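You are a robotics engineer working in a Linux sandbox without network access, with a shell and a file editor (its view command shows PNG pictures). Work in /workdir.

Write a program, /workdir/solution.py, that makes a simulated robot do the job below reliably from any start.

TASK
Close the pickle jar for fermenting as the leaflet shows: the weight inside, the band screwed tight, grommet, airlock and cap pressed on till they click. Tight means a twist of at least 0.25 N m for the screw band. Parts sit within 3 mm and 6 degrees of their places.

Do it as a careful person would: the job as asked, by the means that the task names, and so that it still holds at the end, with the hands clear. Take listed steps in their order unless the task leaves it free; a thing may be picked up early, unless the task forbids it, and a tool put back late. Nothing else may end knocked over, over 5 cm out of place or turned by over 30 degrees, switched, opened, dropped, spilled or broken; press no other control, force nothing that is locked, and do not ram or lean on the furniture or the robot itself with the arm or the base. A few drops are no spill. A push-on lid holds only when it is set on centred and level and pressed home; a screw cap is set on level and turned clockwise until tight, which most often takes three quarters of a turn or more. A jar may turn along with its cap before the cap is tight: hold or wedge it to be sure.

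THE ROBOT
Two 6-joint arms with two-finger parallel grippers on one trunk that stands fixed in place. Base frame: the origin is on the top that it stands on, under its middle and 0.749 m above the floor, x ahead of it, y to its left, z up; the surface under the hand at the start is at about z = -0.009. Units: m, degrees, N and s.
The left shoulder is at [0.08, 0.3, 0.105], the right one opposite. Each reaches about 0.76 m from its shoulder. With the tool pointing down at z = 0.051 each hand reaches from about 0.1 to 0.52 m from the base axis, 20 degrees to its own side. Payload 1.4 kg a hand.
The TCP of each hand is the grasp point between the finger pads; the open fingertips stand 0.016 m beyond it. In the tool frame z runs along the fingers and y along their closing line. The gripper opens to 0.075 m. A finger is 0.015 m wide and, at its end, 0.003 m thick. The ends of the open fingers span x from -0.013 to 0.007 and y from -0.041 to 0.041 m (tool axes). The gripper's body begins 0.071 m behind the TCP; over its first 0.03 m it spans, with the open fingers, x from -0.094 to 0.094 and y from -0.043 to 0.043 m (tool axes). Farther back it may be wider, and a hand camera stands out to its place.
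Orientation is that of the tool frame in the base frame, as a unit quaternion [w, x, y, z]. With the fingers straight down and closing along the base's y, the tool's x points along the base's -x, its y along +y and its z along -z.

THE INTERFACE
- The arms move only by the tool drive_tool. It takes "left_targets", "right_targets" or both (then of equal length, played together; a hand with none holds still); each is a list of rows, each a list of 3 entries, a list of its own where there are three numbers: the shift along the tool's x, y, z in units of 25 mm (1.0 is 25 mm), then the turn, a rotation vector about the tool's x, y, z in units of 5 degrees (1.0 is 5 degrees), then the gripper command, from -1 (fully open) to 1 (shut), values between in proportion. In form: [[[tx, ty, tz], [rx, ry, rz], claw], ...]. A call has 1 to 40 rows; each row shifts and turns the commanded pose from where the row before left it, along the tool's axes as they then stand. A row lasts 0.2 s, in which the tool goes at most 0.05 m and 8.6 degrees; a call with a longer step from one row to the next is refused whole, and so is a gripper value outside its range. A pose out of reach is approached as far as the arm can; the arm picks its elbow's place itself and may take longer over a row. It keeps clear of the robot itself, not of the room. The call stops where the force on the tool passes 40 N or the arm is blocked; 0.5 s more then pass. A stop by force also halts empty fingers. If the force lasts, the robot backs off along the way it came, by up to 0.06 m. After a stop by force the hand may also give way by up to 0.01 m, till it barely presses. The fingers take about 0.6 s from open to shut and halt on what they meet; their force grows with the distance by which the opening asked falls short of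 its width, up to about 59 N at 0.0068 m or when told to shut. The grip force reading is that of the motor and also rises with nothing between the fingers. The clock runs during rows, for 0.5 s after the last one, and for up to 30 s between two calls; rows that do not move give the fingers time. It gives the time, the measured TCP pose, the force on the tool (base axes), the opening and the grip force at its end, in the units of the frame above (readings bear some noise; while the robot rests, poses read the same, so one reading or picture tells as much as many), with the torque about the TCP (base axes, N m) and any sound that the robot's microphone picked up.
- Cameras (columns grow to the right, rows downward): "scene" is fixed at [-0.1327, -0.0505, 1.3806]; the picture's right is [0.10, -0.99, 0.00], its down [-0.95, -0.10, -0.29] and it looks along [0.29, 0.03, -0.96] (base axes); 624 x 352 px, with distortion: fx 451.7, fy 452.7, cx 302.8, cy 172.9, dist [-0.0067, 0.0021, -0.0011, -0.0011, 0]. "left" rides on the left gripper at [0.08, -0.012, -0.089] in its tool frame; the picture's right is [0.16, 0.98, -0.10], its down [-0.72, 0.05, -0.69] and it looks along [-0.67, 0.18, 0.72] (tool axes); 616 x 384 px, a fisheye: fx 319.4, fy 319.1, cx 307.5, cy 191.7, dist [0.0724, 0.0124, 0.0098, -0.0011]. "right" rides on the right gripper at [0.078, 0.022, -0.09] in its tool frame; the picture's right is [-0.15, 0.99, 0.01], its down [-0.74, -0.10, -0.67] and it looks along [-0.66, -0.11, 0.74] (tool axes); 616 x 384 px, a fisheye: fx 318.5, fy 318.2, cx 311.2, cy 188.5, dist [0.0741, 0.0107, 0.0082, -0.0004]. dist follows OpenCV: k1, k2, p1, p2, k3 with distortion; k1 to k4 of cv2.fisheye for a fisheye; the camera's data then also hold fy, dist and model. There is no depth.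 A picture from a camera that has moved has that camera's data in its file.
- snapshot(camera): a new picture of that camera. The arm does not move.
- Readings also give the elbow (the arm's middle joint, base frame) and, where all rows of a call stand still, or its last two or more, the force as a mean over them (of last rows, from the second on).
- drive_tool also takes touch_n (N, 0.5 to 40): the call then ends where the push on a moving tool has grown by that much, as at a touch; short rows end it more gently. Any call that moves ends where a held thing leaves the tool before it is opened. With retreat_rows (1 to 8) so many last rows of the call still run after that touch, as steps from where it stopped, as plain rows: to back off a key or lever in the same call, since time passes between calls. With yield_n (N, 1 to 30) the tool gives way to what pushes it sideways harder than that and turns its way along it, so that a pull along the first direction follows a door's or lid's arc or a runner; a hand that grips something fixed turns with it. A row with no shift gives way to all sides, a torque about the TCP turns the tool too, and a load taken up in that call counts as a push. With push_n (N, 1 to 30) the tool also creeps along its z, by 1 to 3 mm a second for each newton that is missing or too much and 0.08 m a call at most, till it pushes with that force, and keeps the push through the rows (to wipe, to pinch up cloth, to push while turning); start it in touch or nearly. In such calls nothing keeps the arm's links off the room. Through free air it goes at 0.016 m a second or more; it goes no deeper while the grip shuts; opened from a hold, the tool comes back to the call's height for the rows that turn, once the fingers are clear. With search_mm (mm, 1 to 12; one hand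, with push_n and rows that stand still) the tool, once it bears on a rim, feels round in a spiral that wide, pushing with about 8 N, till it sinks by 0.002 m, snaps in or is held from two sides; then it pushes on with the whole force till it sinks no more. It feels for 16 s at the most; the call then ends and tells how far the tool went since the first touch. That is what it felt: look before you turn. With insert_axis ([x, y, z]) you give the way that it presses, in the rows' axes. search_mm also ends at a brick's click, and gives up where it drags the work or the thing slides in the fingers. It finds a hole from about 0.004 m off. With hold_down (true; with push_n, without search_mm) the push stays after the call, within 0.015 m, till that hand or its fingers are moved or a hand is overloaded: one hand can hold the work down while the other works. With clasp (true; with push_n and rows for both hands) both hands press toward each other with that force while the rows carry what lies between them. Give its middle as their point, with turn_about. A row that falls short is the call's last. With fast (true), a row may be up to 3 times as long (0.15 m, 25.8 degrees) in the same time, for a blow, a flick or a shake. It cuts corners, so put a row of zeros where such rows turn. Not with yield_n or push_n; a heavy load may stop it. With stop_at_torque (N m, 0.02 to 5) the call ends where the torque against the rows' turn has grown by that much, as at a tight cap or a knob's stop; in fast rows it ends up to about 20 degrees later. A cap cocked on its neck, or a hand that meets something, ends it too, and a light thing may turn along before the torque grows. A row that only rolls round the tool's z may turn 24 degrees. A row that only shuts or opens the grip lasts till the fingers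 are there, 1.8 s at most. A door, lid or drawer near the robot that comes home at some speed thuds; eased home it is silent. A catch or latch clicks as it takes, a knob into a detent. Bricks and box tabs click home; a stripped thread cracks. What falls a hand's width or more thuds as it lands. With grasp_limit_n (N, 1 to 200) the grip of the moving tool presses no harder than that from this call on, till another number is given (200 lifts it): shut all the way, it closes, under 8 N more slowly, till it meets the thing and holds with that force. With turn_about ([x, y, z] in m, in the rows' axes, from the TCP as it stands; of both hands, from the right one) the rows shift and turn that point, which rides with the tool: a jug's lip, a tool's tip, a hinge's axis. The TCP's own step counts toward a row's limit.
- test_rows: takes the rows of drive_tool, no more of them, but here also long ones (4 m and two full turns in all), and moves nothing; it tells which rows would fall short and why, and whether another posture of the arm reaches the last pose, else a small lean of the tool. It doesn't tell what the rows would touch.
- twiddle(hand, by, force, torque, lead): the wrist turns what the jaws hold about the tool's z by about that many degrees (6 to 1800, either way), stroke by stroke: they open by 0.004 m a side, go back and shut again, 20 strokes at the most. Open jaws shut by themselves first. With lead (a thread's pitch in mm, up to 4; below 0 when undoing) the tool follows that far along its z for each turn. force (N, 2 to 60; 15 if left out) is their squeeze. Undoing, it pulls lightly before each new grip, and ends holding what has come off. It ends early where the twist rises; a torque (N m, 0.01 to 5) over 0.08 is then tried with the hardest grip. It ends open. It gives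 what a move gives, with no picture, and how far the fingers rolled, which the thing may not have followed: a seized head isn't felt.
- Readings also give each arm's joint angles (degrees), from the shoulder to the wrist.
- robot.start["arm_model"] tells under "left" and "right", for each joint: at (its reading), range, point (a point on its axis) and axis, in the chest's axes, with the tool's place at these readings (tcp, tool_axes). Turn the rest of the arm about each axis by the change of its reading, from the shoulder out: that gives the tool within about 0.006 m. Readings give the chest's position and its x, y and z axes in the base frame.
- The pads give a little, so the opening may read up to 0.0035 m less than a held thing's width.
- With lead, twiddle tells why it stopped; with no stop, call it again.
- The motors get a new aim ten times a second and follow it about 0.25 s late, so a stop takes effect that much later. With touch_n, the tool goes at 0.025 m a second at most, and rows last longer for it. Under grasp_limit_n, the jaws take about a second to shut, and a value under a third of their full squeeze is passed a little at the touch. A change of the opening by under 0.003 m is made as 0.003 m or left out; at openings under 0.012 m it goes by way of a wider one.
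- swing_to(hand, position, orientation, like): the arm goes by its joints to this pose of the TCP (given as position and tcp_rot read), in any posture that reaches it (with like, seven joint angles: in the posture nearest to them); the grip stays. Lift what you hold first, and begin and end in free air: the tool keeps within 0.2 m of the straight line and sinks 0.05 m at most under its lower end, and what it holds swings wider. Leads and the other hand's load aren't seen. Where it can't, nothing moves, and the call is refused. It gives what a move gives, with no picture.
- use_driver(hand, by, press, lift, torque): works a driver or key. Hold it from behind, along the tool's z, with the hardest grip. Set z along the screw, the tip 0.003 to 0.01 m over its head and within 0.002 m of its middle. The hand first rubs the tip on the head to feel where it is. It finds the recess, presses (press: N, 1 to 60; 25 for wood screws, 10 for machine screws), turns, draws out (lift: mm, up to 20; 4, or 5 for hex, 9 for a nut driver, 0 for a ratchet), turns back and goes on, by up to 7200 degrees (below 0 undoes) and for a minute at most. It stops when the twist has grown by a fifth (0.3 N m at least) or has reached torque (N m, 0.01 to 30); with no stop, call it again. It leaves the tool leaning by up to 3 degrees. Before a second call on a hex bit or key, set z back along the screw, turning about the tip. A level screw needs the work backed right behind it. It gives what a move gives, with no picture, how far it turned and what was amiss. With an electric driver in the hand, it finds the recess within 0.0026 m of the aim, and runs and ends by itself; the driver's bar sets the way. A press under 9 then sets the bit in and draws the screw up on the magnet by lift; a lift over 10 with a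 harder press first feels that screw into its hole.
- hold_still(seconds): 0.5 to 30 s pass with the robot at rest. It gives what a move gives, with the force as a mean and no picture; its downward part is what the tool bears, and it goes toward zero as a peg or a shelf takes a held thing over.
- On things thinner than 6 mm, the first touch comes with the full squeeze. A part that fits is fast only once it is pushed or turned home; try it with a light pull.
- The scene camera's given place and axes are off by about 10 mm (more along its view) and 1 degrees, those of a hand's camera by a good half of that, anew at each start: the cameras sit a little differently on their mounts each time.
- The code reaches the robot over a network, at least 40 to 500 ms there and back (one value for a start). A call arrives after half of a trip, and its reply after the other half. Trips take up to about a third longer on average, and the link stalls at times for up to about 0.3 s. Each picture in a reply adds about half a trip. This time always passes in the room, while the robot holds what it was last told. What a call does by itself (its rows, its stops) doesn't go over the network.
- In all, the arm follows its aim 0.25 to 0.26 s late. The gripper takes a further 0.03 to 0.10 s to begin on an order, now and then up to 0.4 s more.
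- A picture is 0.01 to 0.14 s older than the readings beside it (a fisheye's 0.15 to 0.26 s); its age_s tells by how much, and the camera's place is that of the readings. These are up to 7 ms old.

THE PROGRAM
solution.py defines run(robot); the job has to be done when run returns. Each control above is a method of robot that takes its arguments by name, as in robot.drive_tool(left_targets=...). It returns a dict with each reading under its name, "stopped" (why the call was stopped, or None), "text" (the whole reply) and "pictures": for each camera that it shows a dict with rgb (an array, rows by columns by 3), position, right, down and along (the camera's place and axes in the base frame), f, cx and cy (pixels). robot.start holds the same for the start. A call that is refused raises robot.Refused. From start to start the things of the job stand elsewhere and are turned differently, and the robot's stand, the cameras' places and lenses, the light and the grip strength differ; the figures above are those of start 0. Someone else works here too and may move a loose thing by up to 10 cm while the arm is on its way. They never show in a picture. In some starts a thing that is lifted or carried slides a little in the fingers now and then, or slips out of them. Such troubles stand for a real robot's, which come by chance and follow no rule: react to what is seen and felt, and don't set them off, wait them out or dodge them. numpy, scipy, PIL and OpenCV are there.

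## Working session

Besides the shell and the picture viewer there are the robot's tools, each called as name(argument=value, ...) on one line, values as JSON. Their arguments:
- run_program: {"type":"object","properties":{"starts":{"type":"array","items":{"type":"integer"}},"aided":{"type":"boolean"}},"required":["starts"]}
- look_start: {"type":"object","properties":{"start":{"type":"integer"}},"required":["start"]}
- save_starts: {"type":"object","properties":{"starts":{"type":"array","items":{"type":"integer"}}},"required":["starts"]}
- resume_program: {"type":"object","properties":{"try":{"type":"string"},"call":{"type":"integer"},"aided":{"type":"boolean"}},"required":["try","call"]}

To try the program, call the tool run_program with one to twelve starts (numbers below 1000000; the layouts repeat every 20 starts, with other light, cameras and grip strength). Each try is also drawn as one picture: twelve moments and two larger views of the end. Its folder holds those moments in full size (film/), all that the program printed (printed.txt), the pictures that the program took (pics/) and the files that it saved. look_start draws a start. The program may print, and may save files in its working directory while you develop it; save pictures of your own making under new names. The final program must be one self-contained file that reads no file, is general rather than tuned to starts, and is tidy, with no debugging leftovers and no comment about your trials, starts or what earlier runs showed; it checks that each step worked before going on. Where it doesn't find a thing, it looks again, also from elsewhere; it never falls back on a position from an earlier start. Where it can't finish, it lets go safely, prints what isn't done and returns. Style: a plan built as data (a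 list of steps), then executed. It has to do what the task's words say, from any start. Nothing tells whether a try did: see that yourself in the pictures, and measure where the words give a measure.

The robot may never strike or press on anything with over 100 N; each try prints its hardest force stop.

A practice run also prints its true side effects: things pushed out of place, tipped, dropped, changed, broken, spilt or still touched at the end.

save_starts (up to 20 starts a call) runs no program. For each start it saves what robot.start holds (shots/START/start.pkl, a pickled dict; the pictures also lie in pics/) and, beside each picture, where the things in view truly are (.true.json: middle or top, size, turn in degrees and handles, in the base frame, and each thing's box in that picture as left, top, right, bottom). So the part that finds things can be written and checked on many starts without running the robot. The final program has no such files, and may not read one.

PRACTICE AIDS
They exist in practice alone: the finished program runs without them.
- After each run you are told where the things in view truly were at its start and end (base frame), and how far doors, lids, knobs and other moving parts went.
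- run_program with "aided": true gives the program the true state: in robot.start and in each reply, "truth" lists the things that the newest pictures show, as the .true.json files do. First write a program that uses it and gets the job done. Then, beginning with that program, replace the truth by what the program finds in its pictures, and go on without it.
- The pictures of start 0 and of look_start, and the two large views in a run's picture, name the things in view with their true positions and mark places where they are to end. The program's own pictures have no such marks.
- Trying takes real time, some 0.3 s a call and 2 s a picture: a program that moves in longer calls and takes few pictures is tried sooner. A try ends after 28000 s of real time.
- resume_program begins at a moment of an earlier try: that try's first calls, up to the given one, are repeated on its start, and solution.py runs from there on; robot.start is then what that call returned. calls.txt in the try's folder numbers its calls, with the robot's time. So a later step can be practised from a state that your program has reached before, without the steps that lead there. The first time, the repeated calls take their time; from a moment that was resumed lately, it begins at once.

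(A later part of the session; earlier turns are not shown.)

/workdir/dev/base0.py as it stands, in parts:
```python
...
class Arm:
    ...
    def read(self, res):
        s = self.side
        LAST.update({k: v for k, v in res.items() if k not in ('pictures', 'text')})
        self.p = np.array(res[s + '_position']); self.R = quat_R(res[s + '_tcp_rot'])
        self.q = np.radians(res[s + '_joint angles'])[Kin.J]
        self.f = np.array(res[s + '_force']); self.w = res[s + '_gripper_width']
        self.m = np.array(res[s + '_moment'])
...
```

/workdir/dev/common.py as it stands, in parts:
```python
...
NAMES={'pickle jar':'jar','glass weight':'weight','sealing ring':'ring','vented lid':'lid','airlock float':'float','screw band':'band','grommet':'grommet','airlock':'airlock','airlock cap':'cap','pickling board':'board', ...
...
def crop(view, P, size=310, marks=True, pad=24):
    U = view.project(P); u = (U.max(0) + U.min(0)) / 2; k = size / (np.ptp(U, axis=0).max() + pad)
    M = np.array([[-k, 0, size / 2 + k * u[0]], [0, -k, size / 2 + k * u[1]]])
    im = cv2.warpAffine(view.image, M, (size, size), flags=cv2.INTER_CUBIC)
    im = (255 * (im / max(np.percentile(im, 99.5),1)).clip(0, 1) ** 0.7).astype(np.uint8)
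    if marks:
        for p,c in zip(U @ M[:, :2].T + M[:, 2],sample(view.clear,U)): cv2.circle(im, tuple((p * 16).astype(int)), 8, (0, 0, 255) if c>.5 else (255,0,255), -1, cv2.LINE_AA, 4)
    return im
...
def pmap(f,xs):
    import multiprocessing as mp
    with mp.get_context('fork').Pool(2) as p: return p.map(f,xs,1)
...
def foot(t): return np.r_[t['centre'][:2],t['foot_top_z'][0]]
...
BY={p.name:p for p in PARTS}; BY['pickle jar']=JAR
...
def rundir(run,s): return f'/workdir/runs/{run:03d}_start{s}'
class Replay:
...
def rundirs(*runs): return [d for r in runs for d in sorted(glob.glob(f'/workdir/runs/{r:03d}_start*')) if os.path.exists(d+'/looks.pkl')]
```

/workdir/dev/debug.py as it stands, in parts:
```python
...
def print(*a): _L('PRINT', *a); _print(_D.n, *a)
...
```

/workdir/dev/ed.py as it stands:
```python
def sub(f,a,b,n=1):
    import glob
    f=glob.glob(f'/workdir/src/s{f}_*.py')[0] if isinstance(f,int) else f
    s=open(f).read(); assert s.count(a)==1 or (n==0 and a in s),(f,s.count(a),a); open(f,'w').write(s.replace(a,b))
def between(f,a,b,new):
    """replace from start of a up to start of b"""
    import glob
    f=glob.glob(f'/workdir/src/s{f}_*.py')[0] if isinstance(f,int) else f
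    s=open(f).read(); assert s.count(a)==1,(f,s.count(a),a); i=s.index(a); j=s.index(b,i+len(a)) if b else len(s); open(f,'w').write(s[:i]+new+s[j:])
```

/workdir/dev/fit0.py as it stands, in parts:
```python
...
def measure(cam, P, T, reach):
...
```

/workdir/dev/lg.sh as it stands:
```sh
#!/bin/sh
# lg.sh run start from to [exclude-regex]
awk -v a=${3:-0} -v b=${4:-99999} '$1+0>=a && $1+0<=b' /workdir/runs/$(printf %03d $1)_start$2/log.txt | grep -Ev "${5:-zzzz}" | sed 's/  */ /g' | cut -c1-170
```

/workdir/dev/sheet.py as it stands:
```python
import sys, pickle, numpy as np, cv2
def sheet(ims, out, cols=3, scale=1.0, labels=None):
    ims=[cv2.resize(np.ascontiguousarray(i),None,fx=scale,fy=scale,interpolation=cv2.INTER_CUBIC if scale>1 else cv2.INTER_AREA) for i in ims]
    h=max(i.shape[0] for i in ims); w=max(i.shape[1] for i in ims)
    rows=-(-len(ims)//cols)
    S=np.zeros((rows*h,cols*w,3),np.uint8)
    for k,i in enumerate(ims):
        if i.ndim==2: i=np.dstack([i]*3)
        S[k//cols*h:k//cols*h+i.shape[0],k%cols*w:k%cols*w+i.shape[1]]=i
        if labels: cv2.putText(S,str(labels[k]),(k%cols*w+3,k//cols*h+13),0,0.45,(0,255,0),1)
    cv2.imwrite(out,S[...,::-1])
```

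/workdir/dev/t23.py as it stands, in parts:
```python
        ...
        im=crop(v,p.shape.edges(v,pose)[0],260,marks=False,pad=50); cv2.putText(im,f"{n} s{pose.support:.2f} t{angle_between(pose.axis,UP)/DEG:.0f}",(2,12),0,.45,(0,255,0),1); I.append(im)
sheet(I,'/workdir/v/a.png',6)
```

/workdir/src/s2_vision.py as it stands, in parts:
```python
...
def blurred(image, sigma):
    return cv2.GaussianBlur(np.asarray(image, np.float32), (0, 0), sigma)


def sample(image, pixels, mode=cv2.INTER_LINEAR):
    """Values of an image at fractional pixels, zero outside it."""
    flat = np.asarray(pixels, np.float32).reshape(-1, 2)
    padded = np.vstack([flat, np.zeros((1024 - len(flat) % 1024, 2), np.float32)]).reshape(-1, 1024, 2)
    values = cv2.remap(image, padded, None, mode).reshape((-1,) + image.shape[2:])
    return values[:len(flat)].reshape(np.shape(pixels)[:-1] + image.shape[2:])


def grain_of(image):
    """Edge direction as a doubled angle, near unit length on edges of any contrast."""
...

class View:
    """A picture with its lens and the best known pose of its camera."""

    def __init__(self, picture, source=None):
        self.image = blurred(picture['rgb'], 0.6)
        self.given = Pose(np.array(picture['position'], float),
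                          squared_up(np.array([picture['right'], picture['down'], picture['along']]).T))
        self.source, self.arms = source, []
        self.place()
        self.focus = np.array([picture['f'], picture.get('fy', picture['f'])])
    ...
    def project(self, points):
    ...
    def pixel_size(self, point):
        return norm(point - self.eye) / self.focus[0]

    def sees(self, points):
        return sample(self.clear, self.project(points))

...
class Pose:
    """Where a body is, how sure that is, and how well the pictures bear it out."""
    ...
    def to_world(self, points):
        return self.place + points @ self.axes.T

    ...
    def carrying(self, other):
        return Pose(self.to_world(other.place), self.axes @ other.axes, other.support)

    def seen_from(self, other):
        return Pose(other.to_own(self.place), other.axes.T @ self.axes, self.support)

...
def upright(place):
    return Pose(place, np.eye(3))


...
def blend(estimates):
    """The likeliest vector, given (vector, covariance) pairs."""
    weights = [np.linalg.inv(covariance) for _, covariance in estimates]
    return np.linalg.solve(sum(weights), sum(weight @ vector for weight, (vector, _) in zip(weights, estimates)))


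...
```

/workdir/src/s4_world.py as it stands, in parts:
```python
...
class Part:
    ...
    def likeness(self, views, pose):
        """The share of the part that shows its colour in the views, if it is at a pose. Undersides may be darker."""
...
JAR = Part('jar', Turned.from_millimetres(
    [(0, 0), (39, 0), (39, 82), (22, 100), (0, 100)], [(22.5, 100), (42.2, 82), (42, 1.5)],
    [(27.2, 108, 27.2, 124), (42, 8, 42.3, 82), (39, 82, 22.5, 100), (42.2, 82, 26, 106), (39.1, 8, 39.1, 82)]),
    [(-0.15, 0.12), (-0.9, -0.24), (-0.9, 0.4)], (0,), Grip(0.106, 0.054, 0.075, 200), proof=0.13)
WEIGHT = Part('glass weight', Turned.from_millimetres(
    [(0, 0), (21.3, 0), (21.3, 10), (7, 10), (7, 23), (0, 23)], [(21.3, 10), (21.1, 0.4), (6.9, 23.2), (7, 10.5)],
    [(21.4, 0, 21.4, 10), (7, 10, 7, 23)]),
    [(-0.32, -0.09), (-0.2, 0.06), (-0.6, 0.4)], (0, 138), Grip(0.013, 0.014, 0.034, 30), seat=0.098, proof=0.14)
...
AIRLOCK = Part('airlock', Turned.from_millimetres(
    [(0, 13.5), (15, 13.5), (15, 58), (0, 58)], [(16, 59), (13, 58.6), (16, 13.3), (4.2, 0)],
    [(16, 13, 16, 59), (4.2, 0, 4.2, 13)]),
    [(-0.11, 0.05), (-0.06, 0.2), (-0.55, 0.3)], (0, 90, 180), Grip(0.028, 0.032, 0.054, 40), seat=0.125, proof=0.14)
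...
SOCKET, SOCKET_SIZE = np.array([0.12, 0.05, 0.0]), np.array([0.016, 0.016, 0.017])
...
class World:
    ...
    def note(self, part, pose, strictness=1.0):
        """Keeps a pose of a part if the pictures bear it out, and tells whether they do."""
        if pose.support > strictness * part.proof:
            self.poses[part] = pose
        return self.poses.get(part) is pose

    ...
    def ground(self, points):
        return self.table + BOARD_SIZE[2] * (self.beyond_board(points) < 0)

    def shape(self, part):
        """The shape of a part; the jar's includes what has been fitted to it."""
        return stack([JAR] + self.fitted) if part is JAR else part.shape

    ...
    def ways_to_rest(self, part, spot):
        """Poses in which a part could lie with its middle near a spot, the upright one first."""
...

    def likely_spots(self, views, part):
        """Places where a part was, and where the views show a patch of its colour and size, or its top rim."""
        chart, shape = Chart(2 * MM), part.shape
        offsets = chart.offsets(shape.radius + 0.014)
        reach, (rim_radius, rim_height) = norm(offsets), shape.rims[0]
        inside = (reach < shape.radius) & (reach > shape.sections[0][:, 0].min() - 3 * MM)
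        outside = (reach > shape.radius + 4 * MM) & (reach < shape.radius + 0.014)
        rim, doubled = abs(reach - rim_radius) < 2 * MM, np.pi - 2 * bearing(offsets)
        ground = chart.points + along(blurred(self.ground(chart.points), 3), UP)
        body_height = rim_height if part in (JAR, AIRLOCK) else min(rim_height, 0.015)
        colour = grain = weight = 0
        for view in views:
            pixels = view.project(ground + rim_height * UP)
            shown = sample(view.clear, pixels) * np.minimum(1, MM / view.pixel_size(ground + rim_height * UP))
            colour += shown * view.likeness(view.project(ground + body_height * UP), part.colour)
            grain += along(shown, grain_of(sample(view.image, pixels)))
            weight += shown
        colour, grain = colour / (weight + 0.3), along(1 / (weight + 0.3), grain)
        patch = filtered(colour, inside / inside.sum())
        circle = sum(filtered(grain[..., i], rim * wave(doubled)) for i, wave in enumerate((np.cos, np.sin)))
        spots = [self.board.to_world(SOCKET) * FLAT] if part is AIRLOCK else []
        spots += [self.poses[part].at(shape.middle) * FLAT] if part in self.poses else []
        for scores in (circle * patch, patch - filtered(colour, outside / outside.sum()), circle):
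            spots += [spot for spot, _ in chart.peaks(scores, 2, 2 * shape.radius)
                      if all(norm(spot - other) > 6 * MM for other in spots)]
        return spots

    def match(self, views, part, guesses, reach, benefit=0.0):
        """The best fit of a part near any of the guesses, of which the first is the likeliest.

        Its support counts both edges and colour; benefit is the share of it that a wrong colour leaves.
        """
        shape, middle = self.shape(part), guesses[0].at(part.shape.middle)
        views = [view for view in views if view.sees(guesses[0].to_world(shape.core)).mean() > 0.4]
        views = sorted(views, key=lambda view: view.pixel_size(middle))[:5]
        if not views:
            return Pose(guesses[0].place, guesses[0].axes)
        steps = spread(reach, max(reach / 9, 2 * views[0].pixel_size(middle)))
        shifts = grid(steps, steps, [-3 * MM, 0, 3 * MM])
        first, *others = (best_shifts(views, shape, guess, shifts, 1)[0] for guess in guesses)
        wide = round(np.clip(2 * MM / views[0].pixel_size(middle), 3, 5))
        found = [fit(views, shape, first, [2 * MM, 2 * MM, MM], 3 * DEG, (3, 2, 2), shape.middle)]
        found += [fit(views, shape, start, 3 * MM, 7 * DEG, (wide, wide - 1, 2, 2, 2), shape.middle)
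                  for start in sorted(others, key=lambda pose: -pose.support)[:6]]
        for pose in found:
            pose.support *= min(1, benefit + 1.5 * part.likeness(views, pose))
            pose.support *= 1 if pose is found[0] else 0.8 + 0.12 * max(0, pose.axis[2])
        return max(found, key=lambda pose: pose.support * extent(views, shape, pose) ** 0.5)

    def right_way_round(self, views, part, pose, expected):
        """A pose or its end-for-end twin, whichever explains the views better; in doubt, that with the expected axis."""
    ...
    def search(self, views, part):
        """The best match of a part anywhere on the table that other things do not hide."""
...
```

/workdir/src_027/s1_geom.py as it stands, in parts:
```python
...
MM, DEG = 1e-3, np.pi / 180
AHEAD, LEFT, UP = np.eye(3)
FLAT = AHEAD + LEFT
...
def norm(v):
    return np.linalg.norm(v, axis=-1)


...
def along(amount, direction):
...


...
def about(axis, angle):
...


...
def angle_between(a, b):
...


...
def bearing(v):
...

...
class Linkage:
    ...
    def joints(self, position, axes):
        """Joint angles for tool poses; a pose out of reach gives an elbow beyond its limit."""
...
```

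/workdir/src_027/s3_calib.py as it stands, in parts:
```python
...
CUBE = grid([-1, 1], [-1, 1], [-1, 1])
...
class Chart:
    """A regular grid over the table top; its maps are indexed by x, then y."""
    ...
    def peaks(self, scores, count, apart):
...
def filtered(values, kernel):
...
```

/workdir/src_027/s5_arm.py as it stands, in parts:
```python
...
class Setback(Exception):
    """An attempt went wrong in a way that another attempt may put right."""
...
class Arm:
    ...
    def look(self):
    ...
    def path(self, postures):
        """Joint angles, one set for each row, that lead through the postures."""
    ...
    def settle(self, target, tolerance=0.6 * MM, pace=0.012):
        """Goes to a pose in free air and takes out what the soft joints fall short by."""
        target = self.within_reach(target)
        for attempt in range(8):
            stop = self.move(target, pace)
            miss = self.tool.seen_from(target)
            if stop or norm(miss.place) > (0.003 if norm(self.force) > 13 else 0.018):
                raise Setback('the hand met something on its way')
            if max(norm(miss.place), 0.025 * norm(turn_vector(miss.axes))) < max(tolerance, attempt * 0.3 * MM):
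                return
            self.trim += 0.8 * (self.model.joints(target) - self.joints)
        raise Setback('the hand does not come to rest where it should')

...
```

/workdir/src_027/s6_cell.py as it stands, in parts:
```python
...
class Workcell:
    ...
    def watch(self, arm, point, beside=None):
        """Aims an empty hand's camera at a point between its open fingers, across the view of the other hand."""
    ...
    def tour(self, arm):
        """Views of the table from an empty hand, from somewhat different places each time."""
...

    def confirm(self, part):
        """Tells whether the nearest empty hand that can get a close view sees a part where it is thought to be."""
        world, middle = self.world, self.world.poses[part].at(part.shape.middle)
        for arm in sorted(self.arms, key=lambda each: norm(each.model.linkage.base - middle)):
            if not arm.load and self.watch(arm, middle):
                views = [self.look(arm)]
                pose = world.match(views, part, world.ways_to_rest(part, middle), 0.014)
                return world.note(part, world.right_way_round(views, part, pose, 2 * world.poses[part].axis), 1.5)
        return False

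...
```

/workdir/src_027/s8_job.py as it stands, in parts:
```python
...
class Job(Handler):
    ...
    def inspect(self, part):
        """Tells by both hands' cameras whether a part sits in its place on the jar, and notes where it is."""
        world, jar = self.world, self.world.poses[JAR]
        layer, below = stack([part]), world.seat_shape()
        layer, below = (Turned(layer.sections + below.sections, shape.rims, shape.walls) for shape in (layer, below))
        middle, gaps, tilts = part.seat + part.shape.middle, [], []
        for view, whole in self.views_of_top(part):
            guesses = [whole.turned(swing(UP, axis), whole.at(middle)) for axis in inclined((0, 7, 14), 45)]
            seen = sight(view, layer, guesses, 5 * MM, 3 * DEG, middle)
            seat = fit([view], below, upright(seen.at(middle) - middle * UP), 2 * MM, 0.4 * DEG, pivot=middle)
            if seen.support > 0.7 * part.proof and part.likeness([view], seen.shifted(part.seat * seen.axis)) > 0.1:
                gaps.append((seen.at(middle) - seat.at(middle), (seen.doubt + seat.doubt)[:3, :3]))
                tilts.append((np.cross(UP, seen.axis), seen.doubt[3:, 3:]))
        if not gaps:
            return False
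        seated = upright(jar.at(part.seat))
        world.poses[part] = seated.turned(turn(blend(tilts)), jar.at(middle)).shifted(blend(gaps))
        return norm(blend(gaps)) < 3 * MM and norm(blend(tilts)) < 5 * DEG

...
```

```bash
cd /workdir/dev && python - <<'E'
import re,glob,numpy as np,collections
D=collections.defaultdict(list)
for f in glob.glob('../runs/02[0247]_start*/log.txt'):
    for m in re.finditer(r'(\d+) +INSPECT (.*?) (True|False) me\((.*?)\) t(\S+) T\((.*?)\) t(\d+)',open(f).read()):
        D[m[2]].append((float(m[5]),round(float(np.linalg.norm(np.array(m[4].split(),float))),1),m[3],m[6],int(m[7]),f[8:-8],m[1]))
for k,v in D.items():
    if 'float' in k: continue
    print(k,len(v)); print(' tilt',sorted(v)[::-1][:4]); print(' gap',sorted(v,key=lambda x:-x[1])[:3])
E
```

```text
glass weight 48
 tilt [(6.3, 0.8, 'False', '1 -1 -1', 0, '027_start89', '99'), (5.0, 1.6, 'True', '1 2 1', 0, '022_start74', '126'), (4.9, 0.9, 'True', '1 -1 -1', 0, '027_start89', '103'), (4.2, 0.2, 'True', '0 -1 1', 0, '027_start114', '188')]
 gap [(0.8, 1.7, 'True', '0 2 -1', 0, '022_start77', '161'), (0.3, 1.6, 'True', '2 -1 -1', 0, '027_start99', '153'), (5.0, 1.6, 'True', '1 2 1', 0, '022_start74', '126')]
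sealing ring 49
 tilt [(5.9, 1.3, 'False', '1 -2 3', 6, '022_start79', '162'), (5.8, 1.6, 'False', '1 -2 3', 6, '022_start79', '166'), (1.1, 0.5, 'True', '0 0 0', 0, '024_start87', '150'), (1.0, 0.4, 'True', '0 0 0', 0, '024_start94', '139')]
 gap [(5.8, 1.6, 'False', '1 -2 3', 6, '022_start79', '166'), (5.9, 1.3, 'False', '1 -2 3', 6, '022_start79', '162'), (0.6, 1.0, 'True', '0 0 0', 0, '020_start53', '153')]
vented lid 45
 tilt [(1.1, 0.2, 'True', '-1 0 1', 0, '020_start48', '189'), (1.0, 2.3, 'True', '1 -1 1', 0, '027_start88', '294'), (0.9, 0.5, 'True', '1 -1 1', 0, '024_start87', '215'), (0.8, 0.4, 'True', '1 0 1', 0, '027_start92', '288')]
 gap [(1.0, 2.3, 'True', '1 -1 1', 0, '027_start88', '294'), (0.7, 1.3, 'True', '0 -1 -1', 0, '022_start75', '256'), (0.4, 1.0, 'True', '-1 0 -0', 0, '020_start43', '170')]
screw band 45
 tilt [(1.0, 1.1, 'True', '0 0 1', 0, '022_start72', '333'), (1.0, 0.6, 'True', '0 0 1', 0, '020_start56', '289'), (0.9, 0.6, 'True', '0 0 1', 0, '027_start89', '308'), (0.8, 1.8, 'True', '0 0 1', 0, '024_start82', '348')]
 gap [(0.8, 1.8, 'True', '0 0 1', 0, '024_start82', '348'), (0.5, 1.4, 'True', '0 0 1', 0, '024_start94', '345'), (0.1, 1.4, 'True', '0 0 1', 0, '022_start78', '358')]
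```

```bash
cd /workdir/dev && cat > e.py <<'E'
from ed import *
sub(8,"norm(blend(tilts)) < 5 * DEG","norm(blend(tilts)) < (10 if part is WEIGHT else 4) * DEG")
sub(5,"            self.trim += 0.8 * (self.model.joints(target) - self.joints)","            self.trim += (0.8 if attempt < 3 else 0.4) * (self.model.joints(target) - self.joints)")
E
python e.py; time python t_find.py 24 27 | sort | cut -c1-120 | head -70
```

```text
024:82 372:374 3 jar s0.19 e3 t0/0 [254.  34.  73.]
024:82 372:376 4 jar s0.16 e4 t0/0 [254.  34.  73.]
024:82 372:390 10 jar s0.19 e2 t0/0 [254.  34.  73.]
024:82 372:392 11 jar s0.19 e20 t0/19 [233.  25.  81.]
024:82 372:394 12 jar s0.16 e19 t0/19 [234.  25.  81.]
024:84 413:415 3 airlock float s0.27 e4 t91/89 [ -19. -109.    5.]
024:84 413:417 4 airlock float s0.45 e3 t88/89 [ -19. -109.    5.]
024:85 61:63 3 glass weight s0.51 e1 t1/0 [335. 187.  24.]
024:87 514:516 3 airlock cap s0.58 e1 t29/30 [ 302. -133.    6.]
024:91 28:30 3 jar s0.00 e752 t1/0 [ 165. -193.   58.]
024:91 28:42 9 jar s0.06 e3 t1/0 [ 165. -193.   58.]
024:91 28:54 15 jar s0.22 e4 t1/0 [ 165. -193.   58.]
024:93 170:172 3 vented lid s0.75 e2 t1/0 [135. 211.  12.]
024:93 229:231 3 vented lid s0.65 e4 t1/0 [ 241. -174.   -3.]
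024:94 162:164 3 vented lid s0.68 e2 t1/0 [394.  88.  17.]
024:95 39:41 3 jar s0.26 e2 t0/0 [ 275. -138.   69.]
027:114 52:56 4 airlock s0.03 e376 t90/90 [341. -65.  26.]
027:114 68:70 2 airlock s0.02 e31 t90/90 [341. -65.  26.]
027:114 82:84 2 airlock s0.04 e114 t84/90 [341. -65.  26.]
027:117 245:250 4 vented lid s0.35 e177 t179/0 [234. 105.  41.]
027:117 262:264 2 vented lid s0.31 e175 t179/0 [234. 105.  41.]
027:117 57:62 4 airlock s0.10 e565 t3/90 [416. -13.  23.]
027:117 76:79 2 airlock s0.09 e317 t0/90 [416. -13.  23.]
027:117 91:94 2 airlock s0.04 e393 t1/90 [416. -13.  23.]
027:92 485:490 4 airlock s0.06 e402 t179/0 [ 342. -189.   45.]
027:98 59:63 4 grommet s0.14 e609 t60/52 [269. -40.  23.]
027:98 75:78 2 grommet s0.63 e3 t55/52 [269. -40.  23.]
027:99 222:226 4 vented lid s0.17 e239 t0/180 [398. 216.  16.]
027:99 239:241 2 vented lid s0.43 e2 t180/180 [398. 216.  16.]
027:99 253:255 2 vented lid s0.41 e2 t179/180 [398. 216.  16.]
real	1m0.126s
user	1m48.885s
sys	0m2.210s
```

```bash
cd /workdir/dev && cat > t_find.py <<'E'
exec(open('common.py').read())
import re
if os.path.exists('alt.py'): exec(open('alt.py').read())
def truth_frame(W,T):
    tb=T['board']; return W.board.carrying(upright(np.zeros(3)).seen_from(Pose(foot(tb)+.015*UP,about(UP,tb['yaw']*DEG))))
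def cases(R):
    log=open(R.dir+'/log.txt').read()
    for m in re.finditer(r'^ *(\d+) +find\n(?:.*\n)*? *\d+ +(?:note (.*?) (?:True|False))',log,re.M):
        n,p=int(m[1]),BY[m[2]]; V=[]
        for L in R.looks:
            if L['n']<=n or L['caller']=='confirm': continue
            if L['caller'] not in('<listcomp>','find','tour') or len(V)>3 and L['caller']=='<listcomp>': break
            V.append(R.at(L))
            if len(V)==3 or len(V)>3 and L['side']=='scene': yield p,list(V)
def one(d):
    R=Replay(d)
    for p,V in cases(R):
        if os.environ.get('P',p.name)!=p.name: continue
        W=R.job.world; W.poses.pop(p,None); q=W.search(V,p); t=V[-1].T[NAMES.get(p.name,p.name)]
        c=truth_frame(W,V[-1].T).to_world(np.array(t['centre'])); e=norm((q.at(p.shape.middle)-c)*FLAT)*1e3
        at=W.match(V,p,W.ways_to_rest(p,c*FLAT),0.012); near=min(norm((s-c)*FLAT) for s in W.likely_spots(V,p))
        print(R.name,f"{V[0].L['n']}:{V[-1].L['n']}",len(V),p.name,f"s{q.support:.2f} e{e:.0f} t{angle_between(q.axis,UP)/DEG:.0f}/{t['tilt']}",(c*1e3).round(),f'at truth s{at.support:.2f} like{p.likeness(V,at):.2f} spot{near*1e3:.0f}',flush=True)
if __name__=='__main__': pmap(one,[d for a in sys.argv[1:] for d in ([rundir(*map(int,a.split(':')))] if ':' in a else rundirs(int(a)))])
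E
P=airlock python t_find.py 18 20 22 24 27 | sort; ./lg.sh 27 114 50 100 '^ *[0-9]+ +[lr] n[0-9]|sight |blend|lower \(|grip |hold |watch|twist' | cut -c1-160 | head -20;  ./lg.sh 27 117 55 135 '^ *[0-9]+ +[lr] n[0-9]|sight |blend|lower \(|grip |hold |watch|twist' | cut -c1-160 | head -20
```

```text
022:77 432:434 3 airlock s0.11 e486 t2/90 [ 417. -203.   26.] at truth s0.14 like0.66 spot34
022:77 432:458 14 airlock s0.04 e405 t2/90 [ 417. -203.   26.] at truth s0.22 like0.73 spot49
022:77 432:483 27 airlock s0.09 e645 t1/90 [ 417. -203.   26.] at truth s0.24 like0.72 spot49
022:77 432:508 40 airlock s0.11 e643 t1/90 [ 417. -203.   26.] at truth s0.22 like0.71 spot49
022:77 458:460 3 airlock s0.12 e8 t88/90 [ 417. -203.   26.] at truth s0.20 like0.94 spot30
022:77 458:483 14 airlock s0.12 e641 t1/90 [ 417. -203.   26.] at truth s0.15 like0.74 spot49
022:77 458:508 27 airlock s0.13 e643 t1/90 [ 417. -203.   26.] at truth s0.24 like0.73 spot49
022:77 483:485 3 airlock s0.20 e6 t94/90 [ 417. -203.   26.] at truth s0.20 like0.93 spot30
022:77 483:508 14 airlock s0.15 e643 t1/90 [ 417. -203.   26.] at truth s0.19 like0.74 spot49
022:77 508:510 3 airlock s0.14 e15 t92/90 [ 417. -203.   26.] at truth s0.20 like0.96 spot30
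022:77 52:54 3 airlock s0.20 e15 t85/90 [ 418. -203.   26.] at truth s0.21 like0.94 spot31
027:114 52:54 3 airlock s0.16 e12 t94/90 [341. -65.  26.] at truth s0.17 like0.94 spot60
027:114 52:68 9 airlock s0.04 e283 t95/90 [341. -65.  26.] at truth s-0.01 like0.62 spot60
027:114 52:82 15 airlock s0.08 e437 t175/90 [341. -65.  26.] at truth s0.18 like0.81 spot60
027:117 57:59 3 airlock s0.14 e489 t0/90 [416. -13.  23.] at truth s0.16 like0.67 spot146
027:117 57:76 9 airlock s0.13 e489 t1/90 [416. -13.  23.] at truth s0.23 like0.87 spot146
027:117 57:91 15 airlock s0.08 e486 t85/90 [416. -13.  23.] at truth s0.14 like0.85 spot146
027:92 485:487 3 airlock s0.17 e403 t94/0 [ 342. -189.   45.] at truth s0.40 like0.66 spot1
027:92 485:502 9 airlock s0.37 e2 t1/0 [ 342. -189.   45.] at truth s0.16 like0.46 spot1
 51 PRINT MESSED airlock T(349 -64 23) t90
 51 find
 56 note airlock False s0.20 (340 -65 24) t90.8 T(349 -64 23) t90
 70 note airlock False s0.20 (342 -64 22) t90.0 T(349 -64 23) t90
 84 note airlock False s0.20 (339 -65 25) t89.1 T(349 -64 23) t90
 84 note airlock True s0.18 (340 -65 25) t88.8 T(349 -64 23) t90
 84 take
 87 note sealing ring True s0.83 (419 167 14) t0.5 T(432 167 11) t0
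 87 weigh 10.1 -> (418.8 166.9 9.9)
 95 LOWERED 0.7 
 95 weigh 10.6 -> (418.9 166.8 10.6)
 56 PRINT MESSED airlock T(416 -9 23) t90
 56 find
 62 note airlock False s0.03 (-14 213 8) t89.9 T(416 -9 23) t90
 79 note airlock False s0.05 (-14 216 9) t89.5 T(416 -9 23) t90
 94 note airlock False s0.06 (0 220 13) t90.3 T(416 -9 23) t90
 94 note airlock False s0.08 (-17 211 18) t87.7 T(416 -9 23) t90
 94 PRINT Setback: the airlock is nowhere to be seen.
 94 recover
 94 take
 98 note screw band True s0.85 (322 166 17) t1.2 T(325 169 18) t0
 98 weigh 8.4 -> (322.5 165.7 7.9)
 106 set_down
 113 LOWERED -6.6 T(387 134 118) t123
 113 let_go
 118 PRINT MESSED screw band T(366 144 18) t180
 118 find
 121 === stand the jar where both hands reach it t=337.1
 121 take
 123 note jar True s0.34 (285 -32 71) t0.8 T(286 -33 70) t0
 123 weigh 8.4 -> (285.3 -32.3 8.9)
```

```bash
cd /workdir/dev && cat > t25.py <<'E'
src=open('t_find.py').read(); exec(src[:src.index('if __name__')])
I=[]
for a in sys.argv[1:]:
    r,s,k=map(int,a.split(':')); R=Replay(r,s)
    p,V=[(p,V) for p,V in cases(R) if V[-1].L['n']==k][-1]; R.at(V[-1].L)
    W=R.job.world; W.poses.pop(p,None); t=V[-1].T[NAMES.get(p.name,p.name)]
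    c=truth_frame(W,V[-1].T).to_world(np.array(t['centre'])); n=0
    for v in V:
        if v.sees(c[None])[0]>.5 and n<8:
            im=crop(v,c+.04*CUBE,195,marks=False,pad=0); cv2.putText(im,f"{s} {v.L['n']} {v.L['side']}",(2,12),0,.45,(0,255,0),1); I.append(im); n+=1
    I+=[0*im]*(8-n)
sheet(I,'/workdir/v/a.png',8)
E
python t25.py 27:117:91 27:114:82 22:77:483; grep -n "class Chart" -A32 ../src/s3_calib.py
```

```text
10:class Chart:
11-    """A regular grid over the table top; its maps are indexed by x, then y."""
12-
13-    def __init__(self, cell, area=WORK_AREA):
14-        self.cell = cell
15-        xs, ys = (np.arange(low, high, cell) for low, high in area.T)
16-        self.points = grid(xs, ys, [0]).reshape(len(xs), len(ys), 3).astype(np.float32)
17-
18-    def offsets(self, reach):
19-        steps = spread(reach, self.cell)
20-        return grid(steps, steps, [0]).reshape(len(steps), len(steps), 3)
21-
22-    def peaks(self, scores, count, apart):
23-        scores, points = scores.ravel().copy(), self.points.reshape(-1, 3)
24-        for _ in range(count):
25-            best = scores.argmax()
26-            yield points[best].astype(float), float(scores[best])
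27-            scores[norm(points - points[best]) < apart] = -np.inf
28-
29-
30-def filtered(values, kernel):
31-    return cv2.filter2D(values.astype(np.float32), -1, kernel.astype(np.float32), borderType=cv2.BORDER_CONSTANT)
32-
33-
34-class FixedCamera:
35-    """The scene camera, with the errors of its given place and axes."""
36-    SPREAD = np.repeat([12 * MM, DEG], 3)
37-
38-    def __init__(self):
39-        self.errors, self.cast = np.zeros(6), np.zeros(3)
40-
41-    def camera(self, given):
42-        return Pose(given.place + self.errors[:3], turn(self.errors[3:]) @ given.axes)
```

View /workdir/v/a.png

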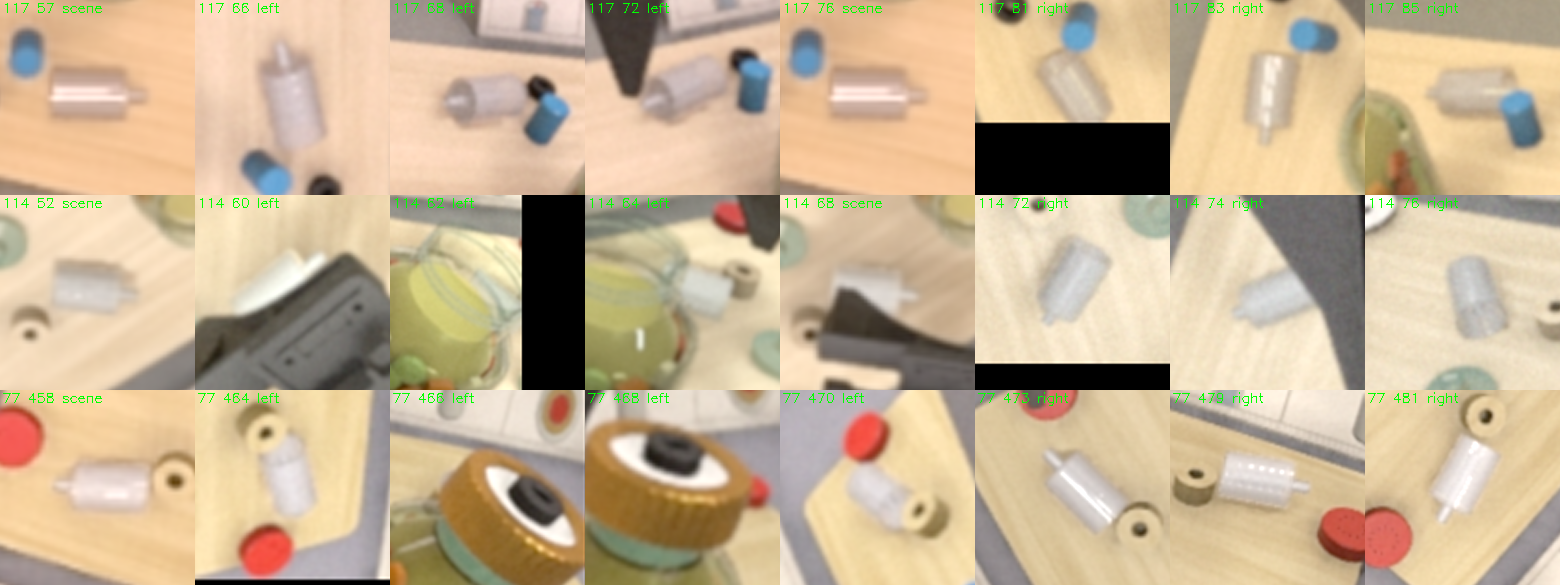

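```bash
cd /workdir/dev && cat > e.py <<'E'
from ed import *
between(4,'    def likely_spots(','    def match(','''    def charted(self, views, chart, height, measure):
        """A map of what measure makes of each view's pixels, for the points at a height over the ground."""
        points = chart.points + along(blurred(self.ground(chart.points), 3) + height, UP)
        total, weight = 0, 0.3
        for view in views:
            shown = view.sees(points) * np.minimum(1, MM / view.pixel_size(points))
            total, weight = total + along(shown, np.atleast_3d(measure(view, view.project(points)))), weight + shown
        return along(1 / weight, total)

    def likely_spots(self, views, part):
        """Places where a part was, and where the views show a patch of its colour and size, or its top rim."""
        chart, shape = Chart(2 * MM), part.shape
        offsets = chart.offsets(shape.radius + 0.014)
        reach, (rim_radius, rim_height) = norm(offsets), shape.rims[0]
        inside = (reach < shape.radius) & (reach > shape.sections[0][:, 0].min() - 3 * MM)
        outside = (reach > shape.radius + 4 * MM) & (reach < shape.radius + 0.014)
        rim, doubled = abs(reach - rim_radius) < 2 * MM, np.pi - 2 * bearing(offsets)

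        def alike(view, pixels):
            return view.likeness(pixels, part.colour)

        def alike_and_odd(view, pixels):
            return alike(view, pixels) * oddness_of(sample(view.image, pixels))

        low = min(rim_height, 0.015)
        colour = self.charted(views, chart, rim_height if part in (JAR, AIRLOCK) else low, alike)
        grain = self.charted(views, chart, rim_height, lambda view, pixels: grain_of(sample(view.image, pixels)))
        patch = filtered(colour, inside / inside.sum())
        circle = sum(filtered(grain[..., i], rim * wave(doubled)) for i, wave in enumerate((np.cos, np.sin)))
        maps = [circle * patch, patch - filtered(colour, outside / outside.sum()), circle]
        maps += [filtered(self.charted(views, chart, low, alike_and_odd), inside)] if part is not JAR else []
        spots = [self.board.to_world(SOCKET) * FLAT] if part is AIRLOCK else []
        spots += [self.poses[part].at(shape.middle) * FLAT] if part in self.poses else []
        for scores in maps:
            spots += [spot for spot, _ in chart.peaks(scores, 2, 2 * shape.radius)
                      if all(norm(spot - other) > 6 * MM for other in spots)]
        return spots

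''')
sub(2,'''class View:
''','''def oddness_of(image):
    """How much each pixel differs from what lies far round it, from 0 to 1."""
    return np.tanh(norm(image - cv2.medianBlur(image.astype(np.uint8), 41)) / 15)


class View:
''')
between(6,'    def confirm(',None,'''    def close_view(self, point):
        """A view of a point from the nearest empty hand that can get one."""
        for arm in sorted(self.arms, key=lambda each: norm(each.model.linkage.base - point)):
            if not arm.load and self.watch(arm, point):
                return self.look(arm)
        raise Setback('no hand can get a close view')

    def find(self, part):
        """Looks for a part: from where the cameras are, from all round, and from close to whatever might be it."""
        world, views = self.world, [self.look(arm) for arm in (None, *self.arms)]
        for arm in (None, *(each for each in self.arms if not each.load)):
            with suppress(Setback):
                views += self.tour(arm) + [self.look()] if arm else []
            world.poses[part] = likeliest = world.search(views, part)
            if likeliest.support > 1.5 * part.proof:
                return
            with suppress(Setback):
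                if likeliest.support > 0.4 * part.proof:
                    middle = likeliest.at(part.shape.middle)
                    views.append(self.close_view(middle))
                    seen = world.match(views[-1:], part, world.ways_to_rest(part, middle), 0.014)
                    if world.note(part, world.right_way_round(views[-1:], part, seen, 2 * likeliest.axis), 1.2):
                        return
        if not world.note(part, world.poses.pop(part)):
            raise Setback(f'the {part.name} is nowhere to be seen')
''')
E
python e.py; sed -i "s/L\['caller'\]=='confirm'/L['caller'] in('confirm','close_view')/" t_find.py; grep -n "confirm" debug.py; time python t_find.py 22 24 27 | sort
```

```text
022:44 418:420 3 airlock float s0.24 e3 t89/90 [ -18. -112.    4.] at truth s0.24 like0.98 spot10
022:44 418:444 14 airlock float s0.38 e2 t89/90 [ -18. -112.    4.] at truth s0.38 like0.99 spot6
022:44 444:446 3 airlock float s0.24 e3 t91/90 [ -18. -112.    4.] at truth s0.23 like0.98 spot3
022:61 97:99 3 glass weight s0.55 e2 t1/0 [388. 275.  19.] at truth s0.55 like0.66 spot2
022:74 176:178 3 vented lid s0.44 e0 t2/0 [406.  82.  16.] at truth s0.16 like0.33 spot1
022:74 176:201 14 vented lid s0.73 e0 t1/0 [406.  82.  16.] at truth s0.73 like0.67 spot2
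022:74 176:226 27 vented lid s0.72 e0 t1/0 [406.  82.  16.] at truth s0.72 like0.72 spot1
022:74 176:251 40 vented lid s0.68 e0 t1/0 [406.  82.  16.] at truth s0.68 like0.75 spot1
022:74 176:276 53 vented lid s0.68 e0 t1/0 [406.  82.  16.] at truth s0.68 like0.78 spot1
022:74 201:203 3 vented lid s0.74 e2 t1/0 [406.  82.  16.] at truth s0.73 like0.98 spot2
022:74 201:226 14 vented lid s0.76 e1 t1/0 [406.  82.  16.] at truth s0.76 like0.80 spot1
022:74 201:251 27 vented lid s0.73 e0 t1/0 [406.  82.  16.] at truth s0.73 like0.82 spot1
022:74 201:276 40 vented lid s0.69 e0 t1/0 [406.  82.  16.] at truth s0.69 like0.83 spot1
022:74 226:228 3 vented lid s0.74 e2 t1/0 [406.  82.  16.] at truth s0.73 like0.98 spot2
022:74 226:251 14 vented lid s0.73 e1 t1/0 [406.  82.  16.] at truth s0.73 like0.86 spot1
022:74 226:276 27 vented lid s0.67 e1 t1/0 [406.  82.  16.] at truth s0.67 like0.86 spot1
022:74 251:253 3 vented lid s0.74 e2 t1/0 [406.  82.  16.] at truth s0.74 like0.98 spot2
022:74 251:276 14 vented lid s0.76 e0 t1/0 [406.  82.  16.] at truth s0.76 like0.87 spot1
022:74 276:278 3 vented lid s0.74 e2 t1/0 [406.  82.  16.] at truth s0.74 like0.98 spot2
022:74 54:56 3 jar s0.33 e3 t0/0 [270.  72.  73.] at truth s0.32 like0.84 spot5
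022:75 51:53 3 glass weight s0.47 e2 t0/0 [342. -35.  16.] at truth s0.47 like0.83 spot1
022:75 86:88 3 screw band s0.55 e1 t1/180 [261.  47.  15.] at truth s0.56 like0.98 spot2
022:77 432:434 3 airlock s0.22 e3 t89/90 [ 417. -203.   26.] at truth s0.14 like0.66 spot34
022:77 432:458 14 airlock s0.22 e3 t90/90 [ 417. -203.   26.] at truth s0.22 like0.73 spot49
022:77 432:483 27 airlock s0.23 e2 t90/90 [ 417. -203.   26.] at truth s0.24 like0.72 spot49
022:77 432:508 40 airlock s0.22 e2 t90/90 [ 417. -203.   26.] at truth s0.22 like0.71 spot49
022:77 458:460 3 airlock s0.21 e13 t85/90 [ 417. -203.   26.] at truth s0.20 like0.94 spot30
022:77 458:483 14 airlock s0.20 e2 t90/90 [ 417. -203.   26.] at truth s0.15 like0.74 spot49
022:77 458:508 27 airlock s0.23 e2 t91/90 [ 417. -203.   26.] at truth s0.24 like0.73 spot49
022:77 483:485 3 airlock s0.21 e5 t95/90 [ 417. -203.   26.] at truth s0.20 like0.93 spot30
022:77 483:508 14 airlock s0.21 e2 t89/90 [ 417. -203.   26.] at truth s0.19 like0.74 spot49
022:77 508:510 3 airlock s0.16 e1 t94/90 [ 417. -203.   26.] at truth s0.20 like0.96 spot30
022:77 52:54 3 airlock s0.20 e15 t85/90 [ 418. -203.   26.] at truth s0.21 like0.94 spot31
024:82 372:374 3 jar s0.19 e3 t0/0 [254.  34.  73.] at truth s0.22 like0.35 spot6
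024:84 413:415 3 airlock float s0.27 e4 t91/89 [ -19. -109.    5.] at truth s0.25 like0.96 spot5
024:85 61:63 3 glass weight s0.51 e1 t1/0 [335. 187.  24.] at truth s0.51 like0.94 spot1
024:87 514:516 3 airlock cap s0.58 e1 t29/30 [ 302. -133.    6.] at truth s0.58 like0.85 spot1
024:91 28:30 3 jar s0.00 e752 t1/0 [ 165. -193.   58.] at truth s0.01 like0.09 spot49
024:91 28:42 9 jar s0.06 e3 t1/0 [ 165. -193.   58.] at truth s0.06 like0.26 spot7
024:91 28:54 15 jar s0.22 e4 t1/0 [ 165. -193.   58.] at truth s0.19 like0.35 spot3
024:93 170:172 3 vented lid s0.75 e2 t1/0 [135. 211.  12.] at truth s0.75 like0.95 spot2
024:93 229:231 3 vented lid s0.65 e4 t1/0 [ 241. -174.   -3.] at truth s0.67 like0.81 spot3
024:94 162:164 3 vented lid s0.68 e2 t1/0 [394.  88.  17.] at truth s0.67 like0.96 spot2
024:95 39:41 3 jar s0.26 e2 t0/0 [ 275. -138.   69.] at truth s0.23 like0.55 spot2
027:114 52:54 3 airlock s0.17 e11 t94/90 [341. -65.  26.] at truth s0.17 like0.94 spot60
027:114 52:68 9 airlock s0.08 e446 t4/90 [341. -65.  26.] at truth s-0.01 like0.62 spot60
027:114 52:82 15 airlock s0.18 e1 t89/90 [341. -65.  26.] at truth s0.18 like0.81 spot60
027:117 119:121 3 jar s0.51 e5 t1/0 [286. -36.  70.] at truth s0.50 like0.78 spot4
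027:117 245:247 3 vented lid s0.35 e173 t178/0 [234. 105.  41.] at truth s0.00 like0.16 spot143
027:117 245:262 9 vented lid s0.34 e177 t1/0 [234. 105.  41.] at truth s0.00 like0.48 spot99
027:117 245:276 15 vented lid s0.55 e176 t1/0 [234. 105.  41.] at truth s-0.01 like0.41 spot143
027:117 508:510 3 grommet s0.43 e4 t2/90 [ 269. -169.   18.] at truth s0.43 like0.86 spot3
027:117 57:59 3 airlock s0.14 e489 t0/90 [416. -13.  23.] at truth s0.16 like0.67 spot146
027:117 57:76 9 airlock s0.23 e2 t89/90 [416. -13.  23.] at truth s0.23 like0.87 spot146
027:117 57:91 15 airlock s0.08 e486 t85/90 [416. -13.  23.] at truth s0.14 like0.85 spot140
027:81 51:53 3 airlock cap s0.63 e4 t1/0 [369. -94.  12.] at truth s0.65 like0.98 spot4
027:88 52:54 3 vented lid s0.81 e2 t1/0 [405.  -2.  15.] at truth s0.79 like0.98 spot3
027:92 485:487 3 airlock s0.43 e1 t1/0 [ 342. -189.   45.] at truth s0.40 like0.66 spot1
027:92 485:502 9 airlock s0.37 e2 t1/0 [ 342. -189.   45.] at truth s0.16 like0.46 spot1
027:98 59:61 3 grommet s0.19 e588 t100/52 [269. -40.  23.] at truth s0.30 like0.77 spot90
027:98 59:75 9 grommet s0.27 e4 t1/52 [269. -40.  23.] at truth s0.26 like0.66 spot7
027:99 205:207 3 vented lid s0.22 e1 t180/180 [398. 216.  16.] at truth s0.17 like0.47 spot237
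027:99 205:219 9 vented lid s0.56 e2 t180/180 [398. 216.  16.] at truth s0.46 like0.68 spot3
027:99 222:224 3 vented lid s0.18 e238 t0/180 [398. 216.  16.] at truth s0.32 like0.89 spot188
027:99 222:239 9 vented lid s0.43 e2 t180/180 [398. 216.  16.] at truth s0.29 like0.97 spot3
027:99 222:253 15 vented lid s0.43 e2 t0/180 [398. 216.  16.] at truth s0.29 like0.93 spot3
027:99 55:57 3 vented lid s0.78 e2 t1/0 [255. 291.  16.] at truth s0.78 like0.98 spot1
027:99 83:85 3 jar s0.18 e2 t2/0 [197. -48.  74.] at truth s0.10 like0.19 spot1
real	3m7.101s
user	5m52.194s
sys	0m2.440s
```

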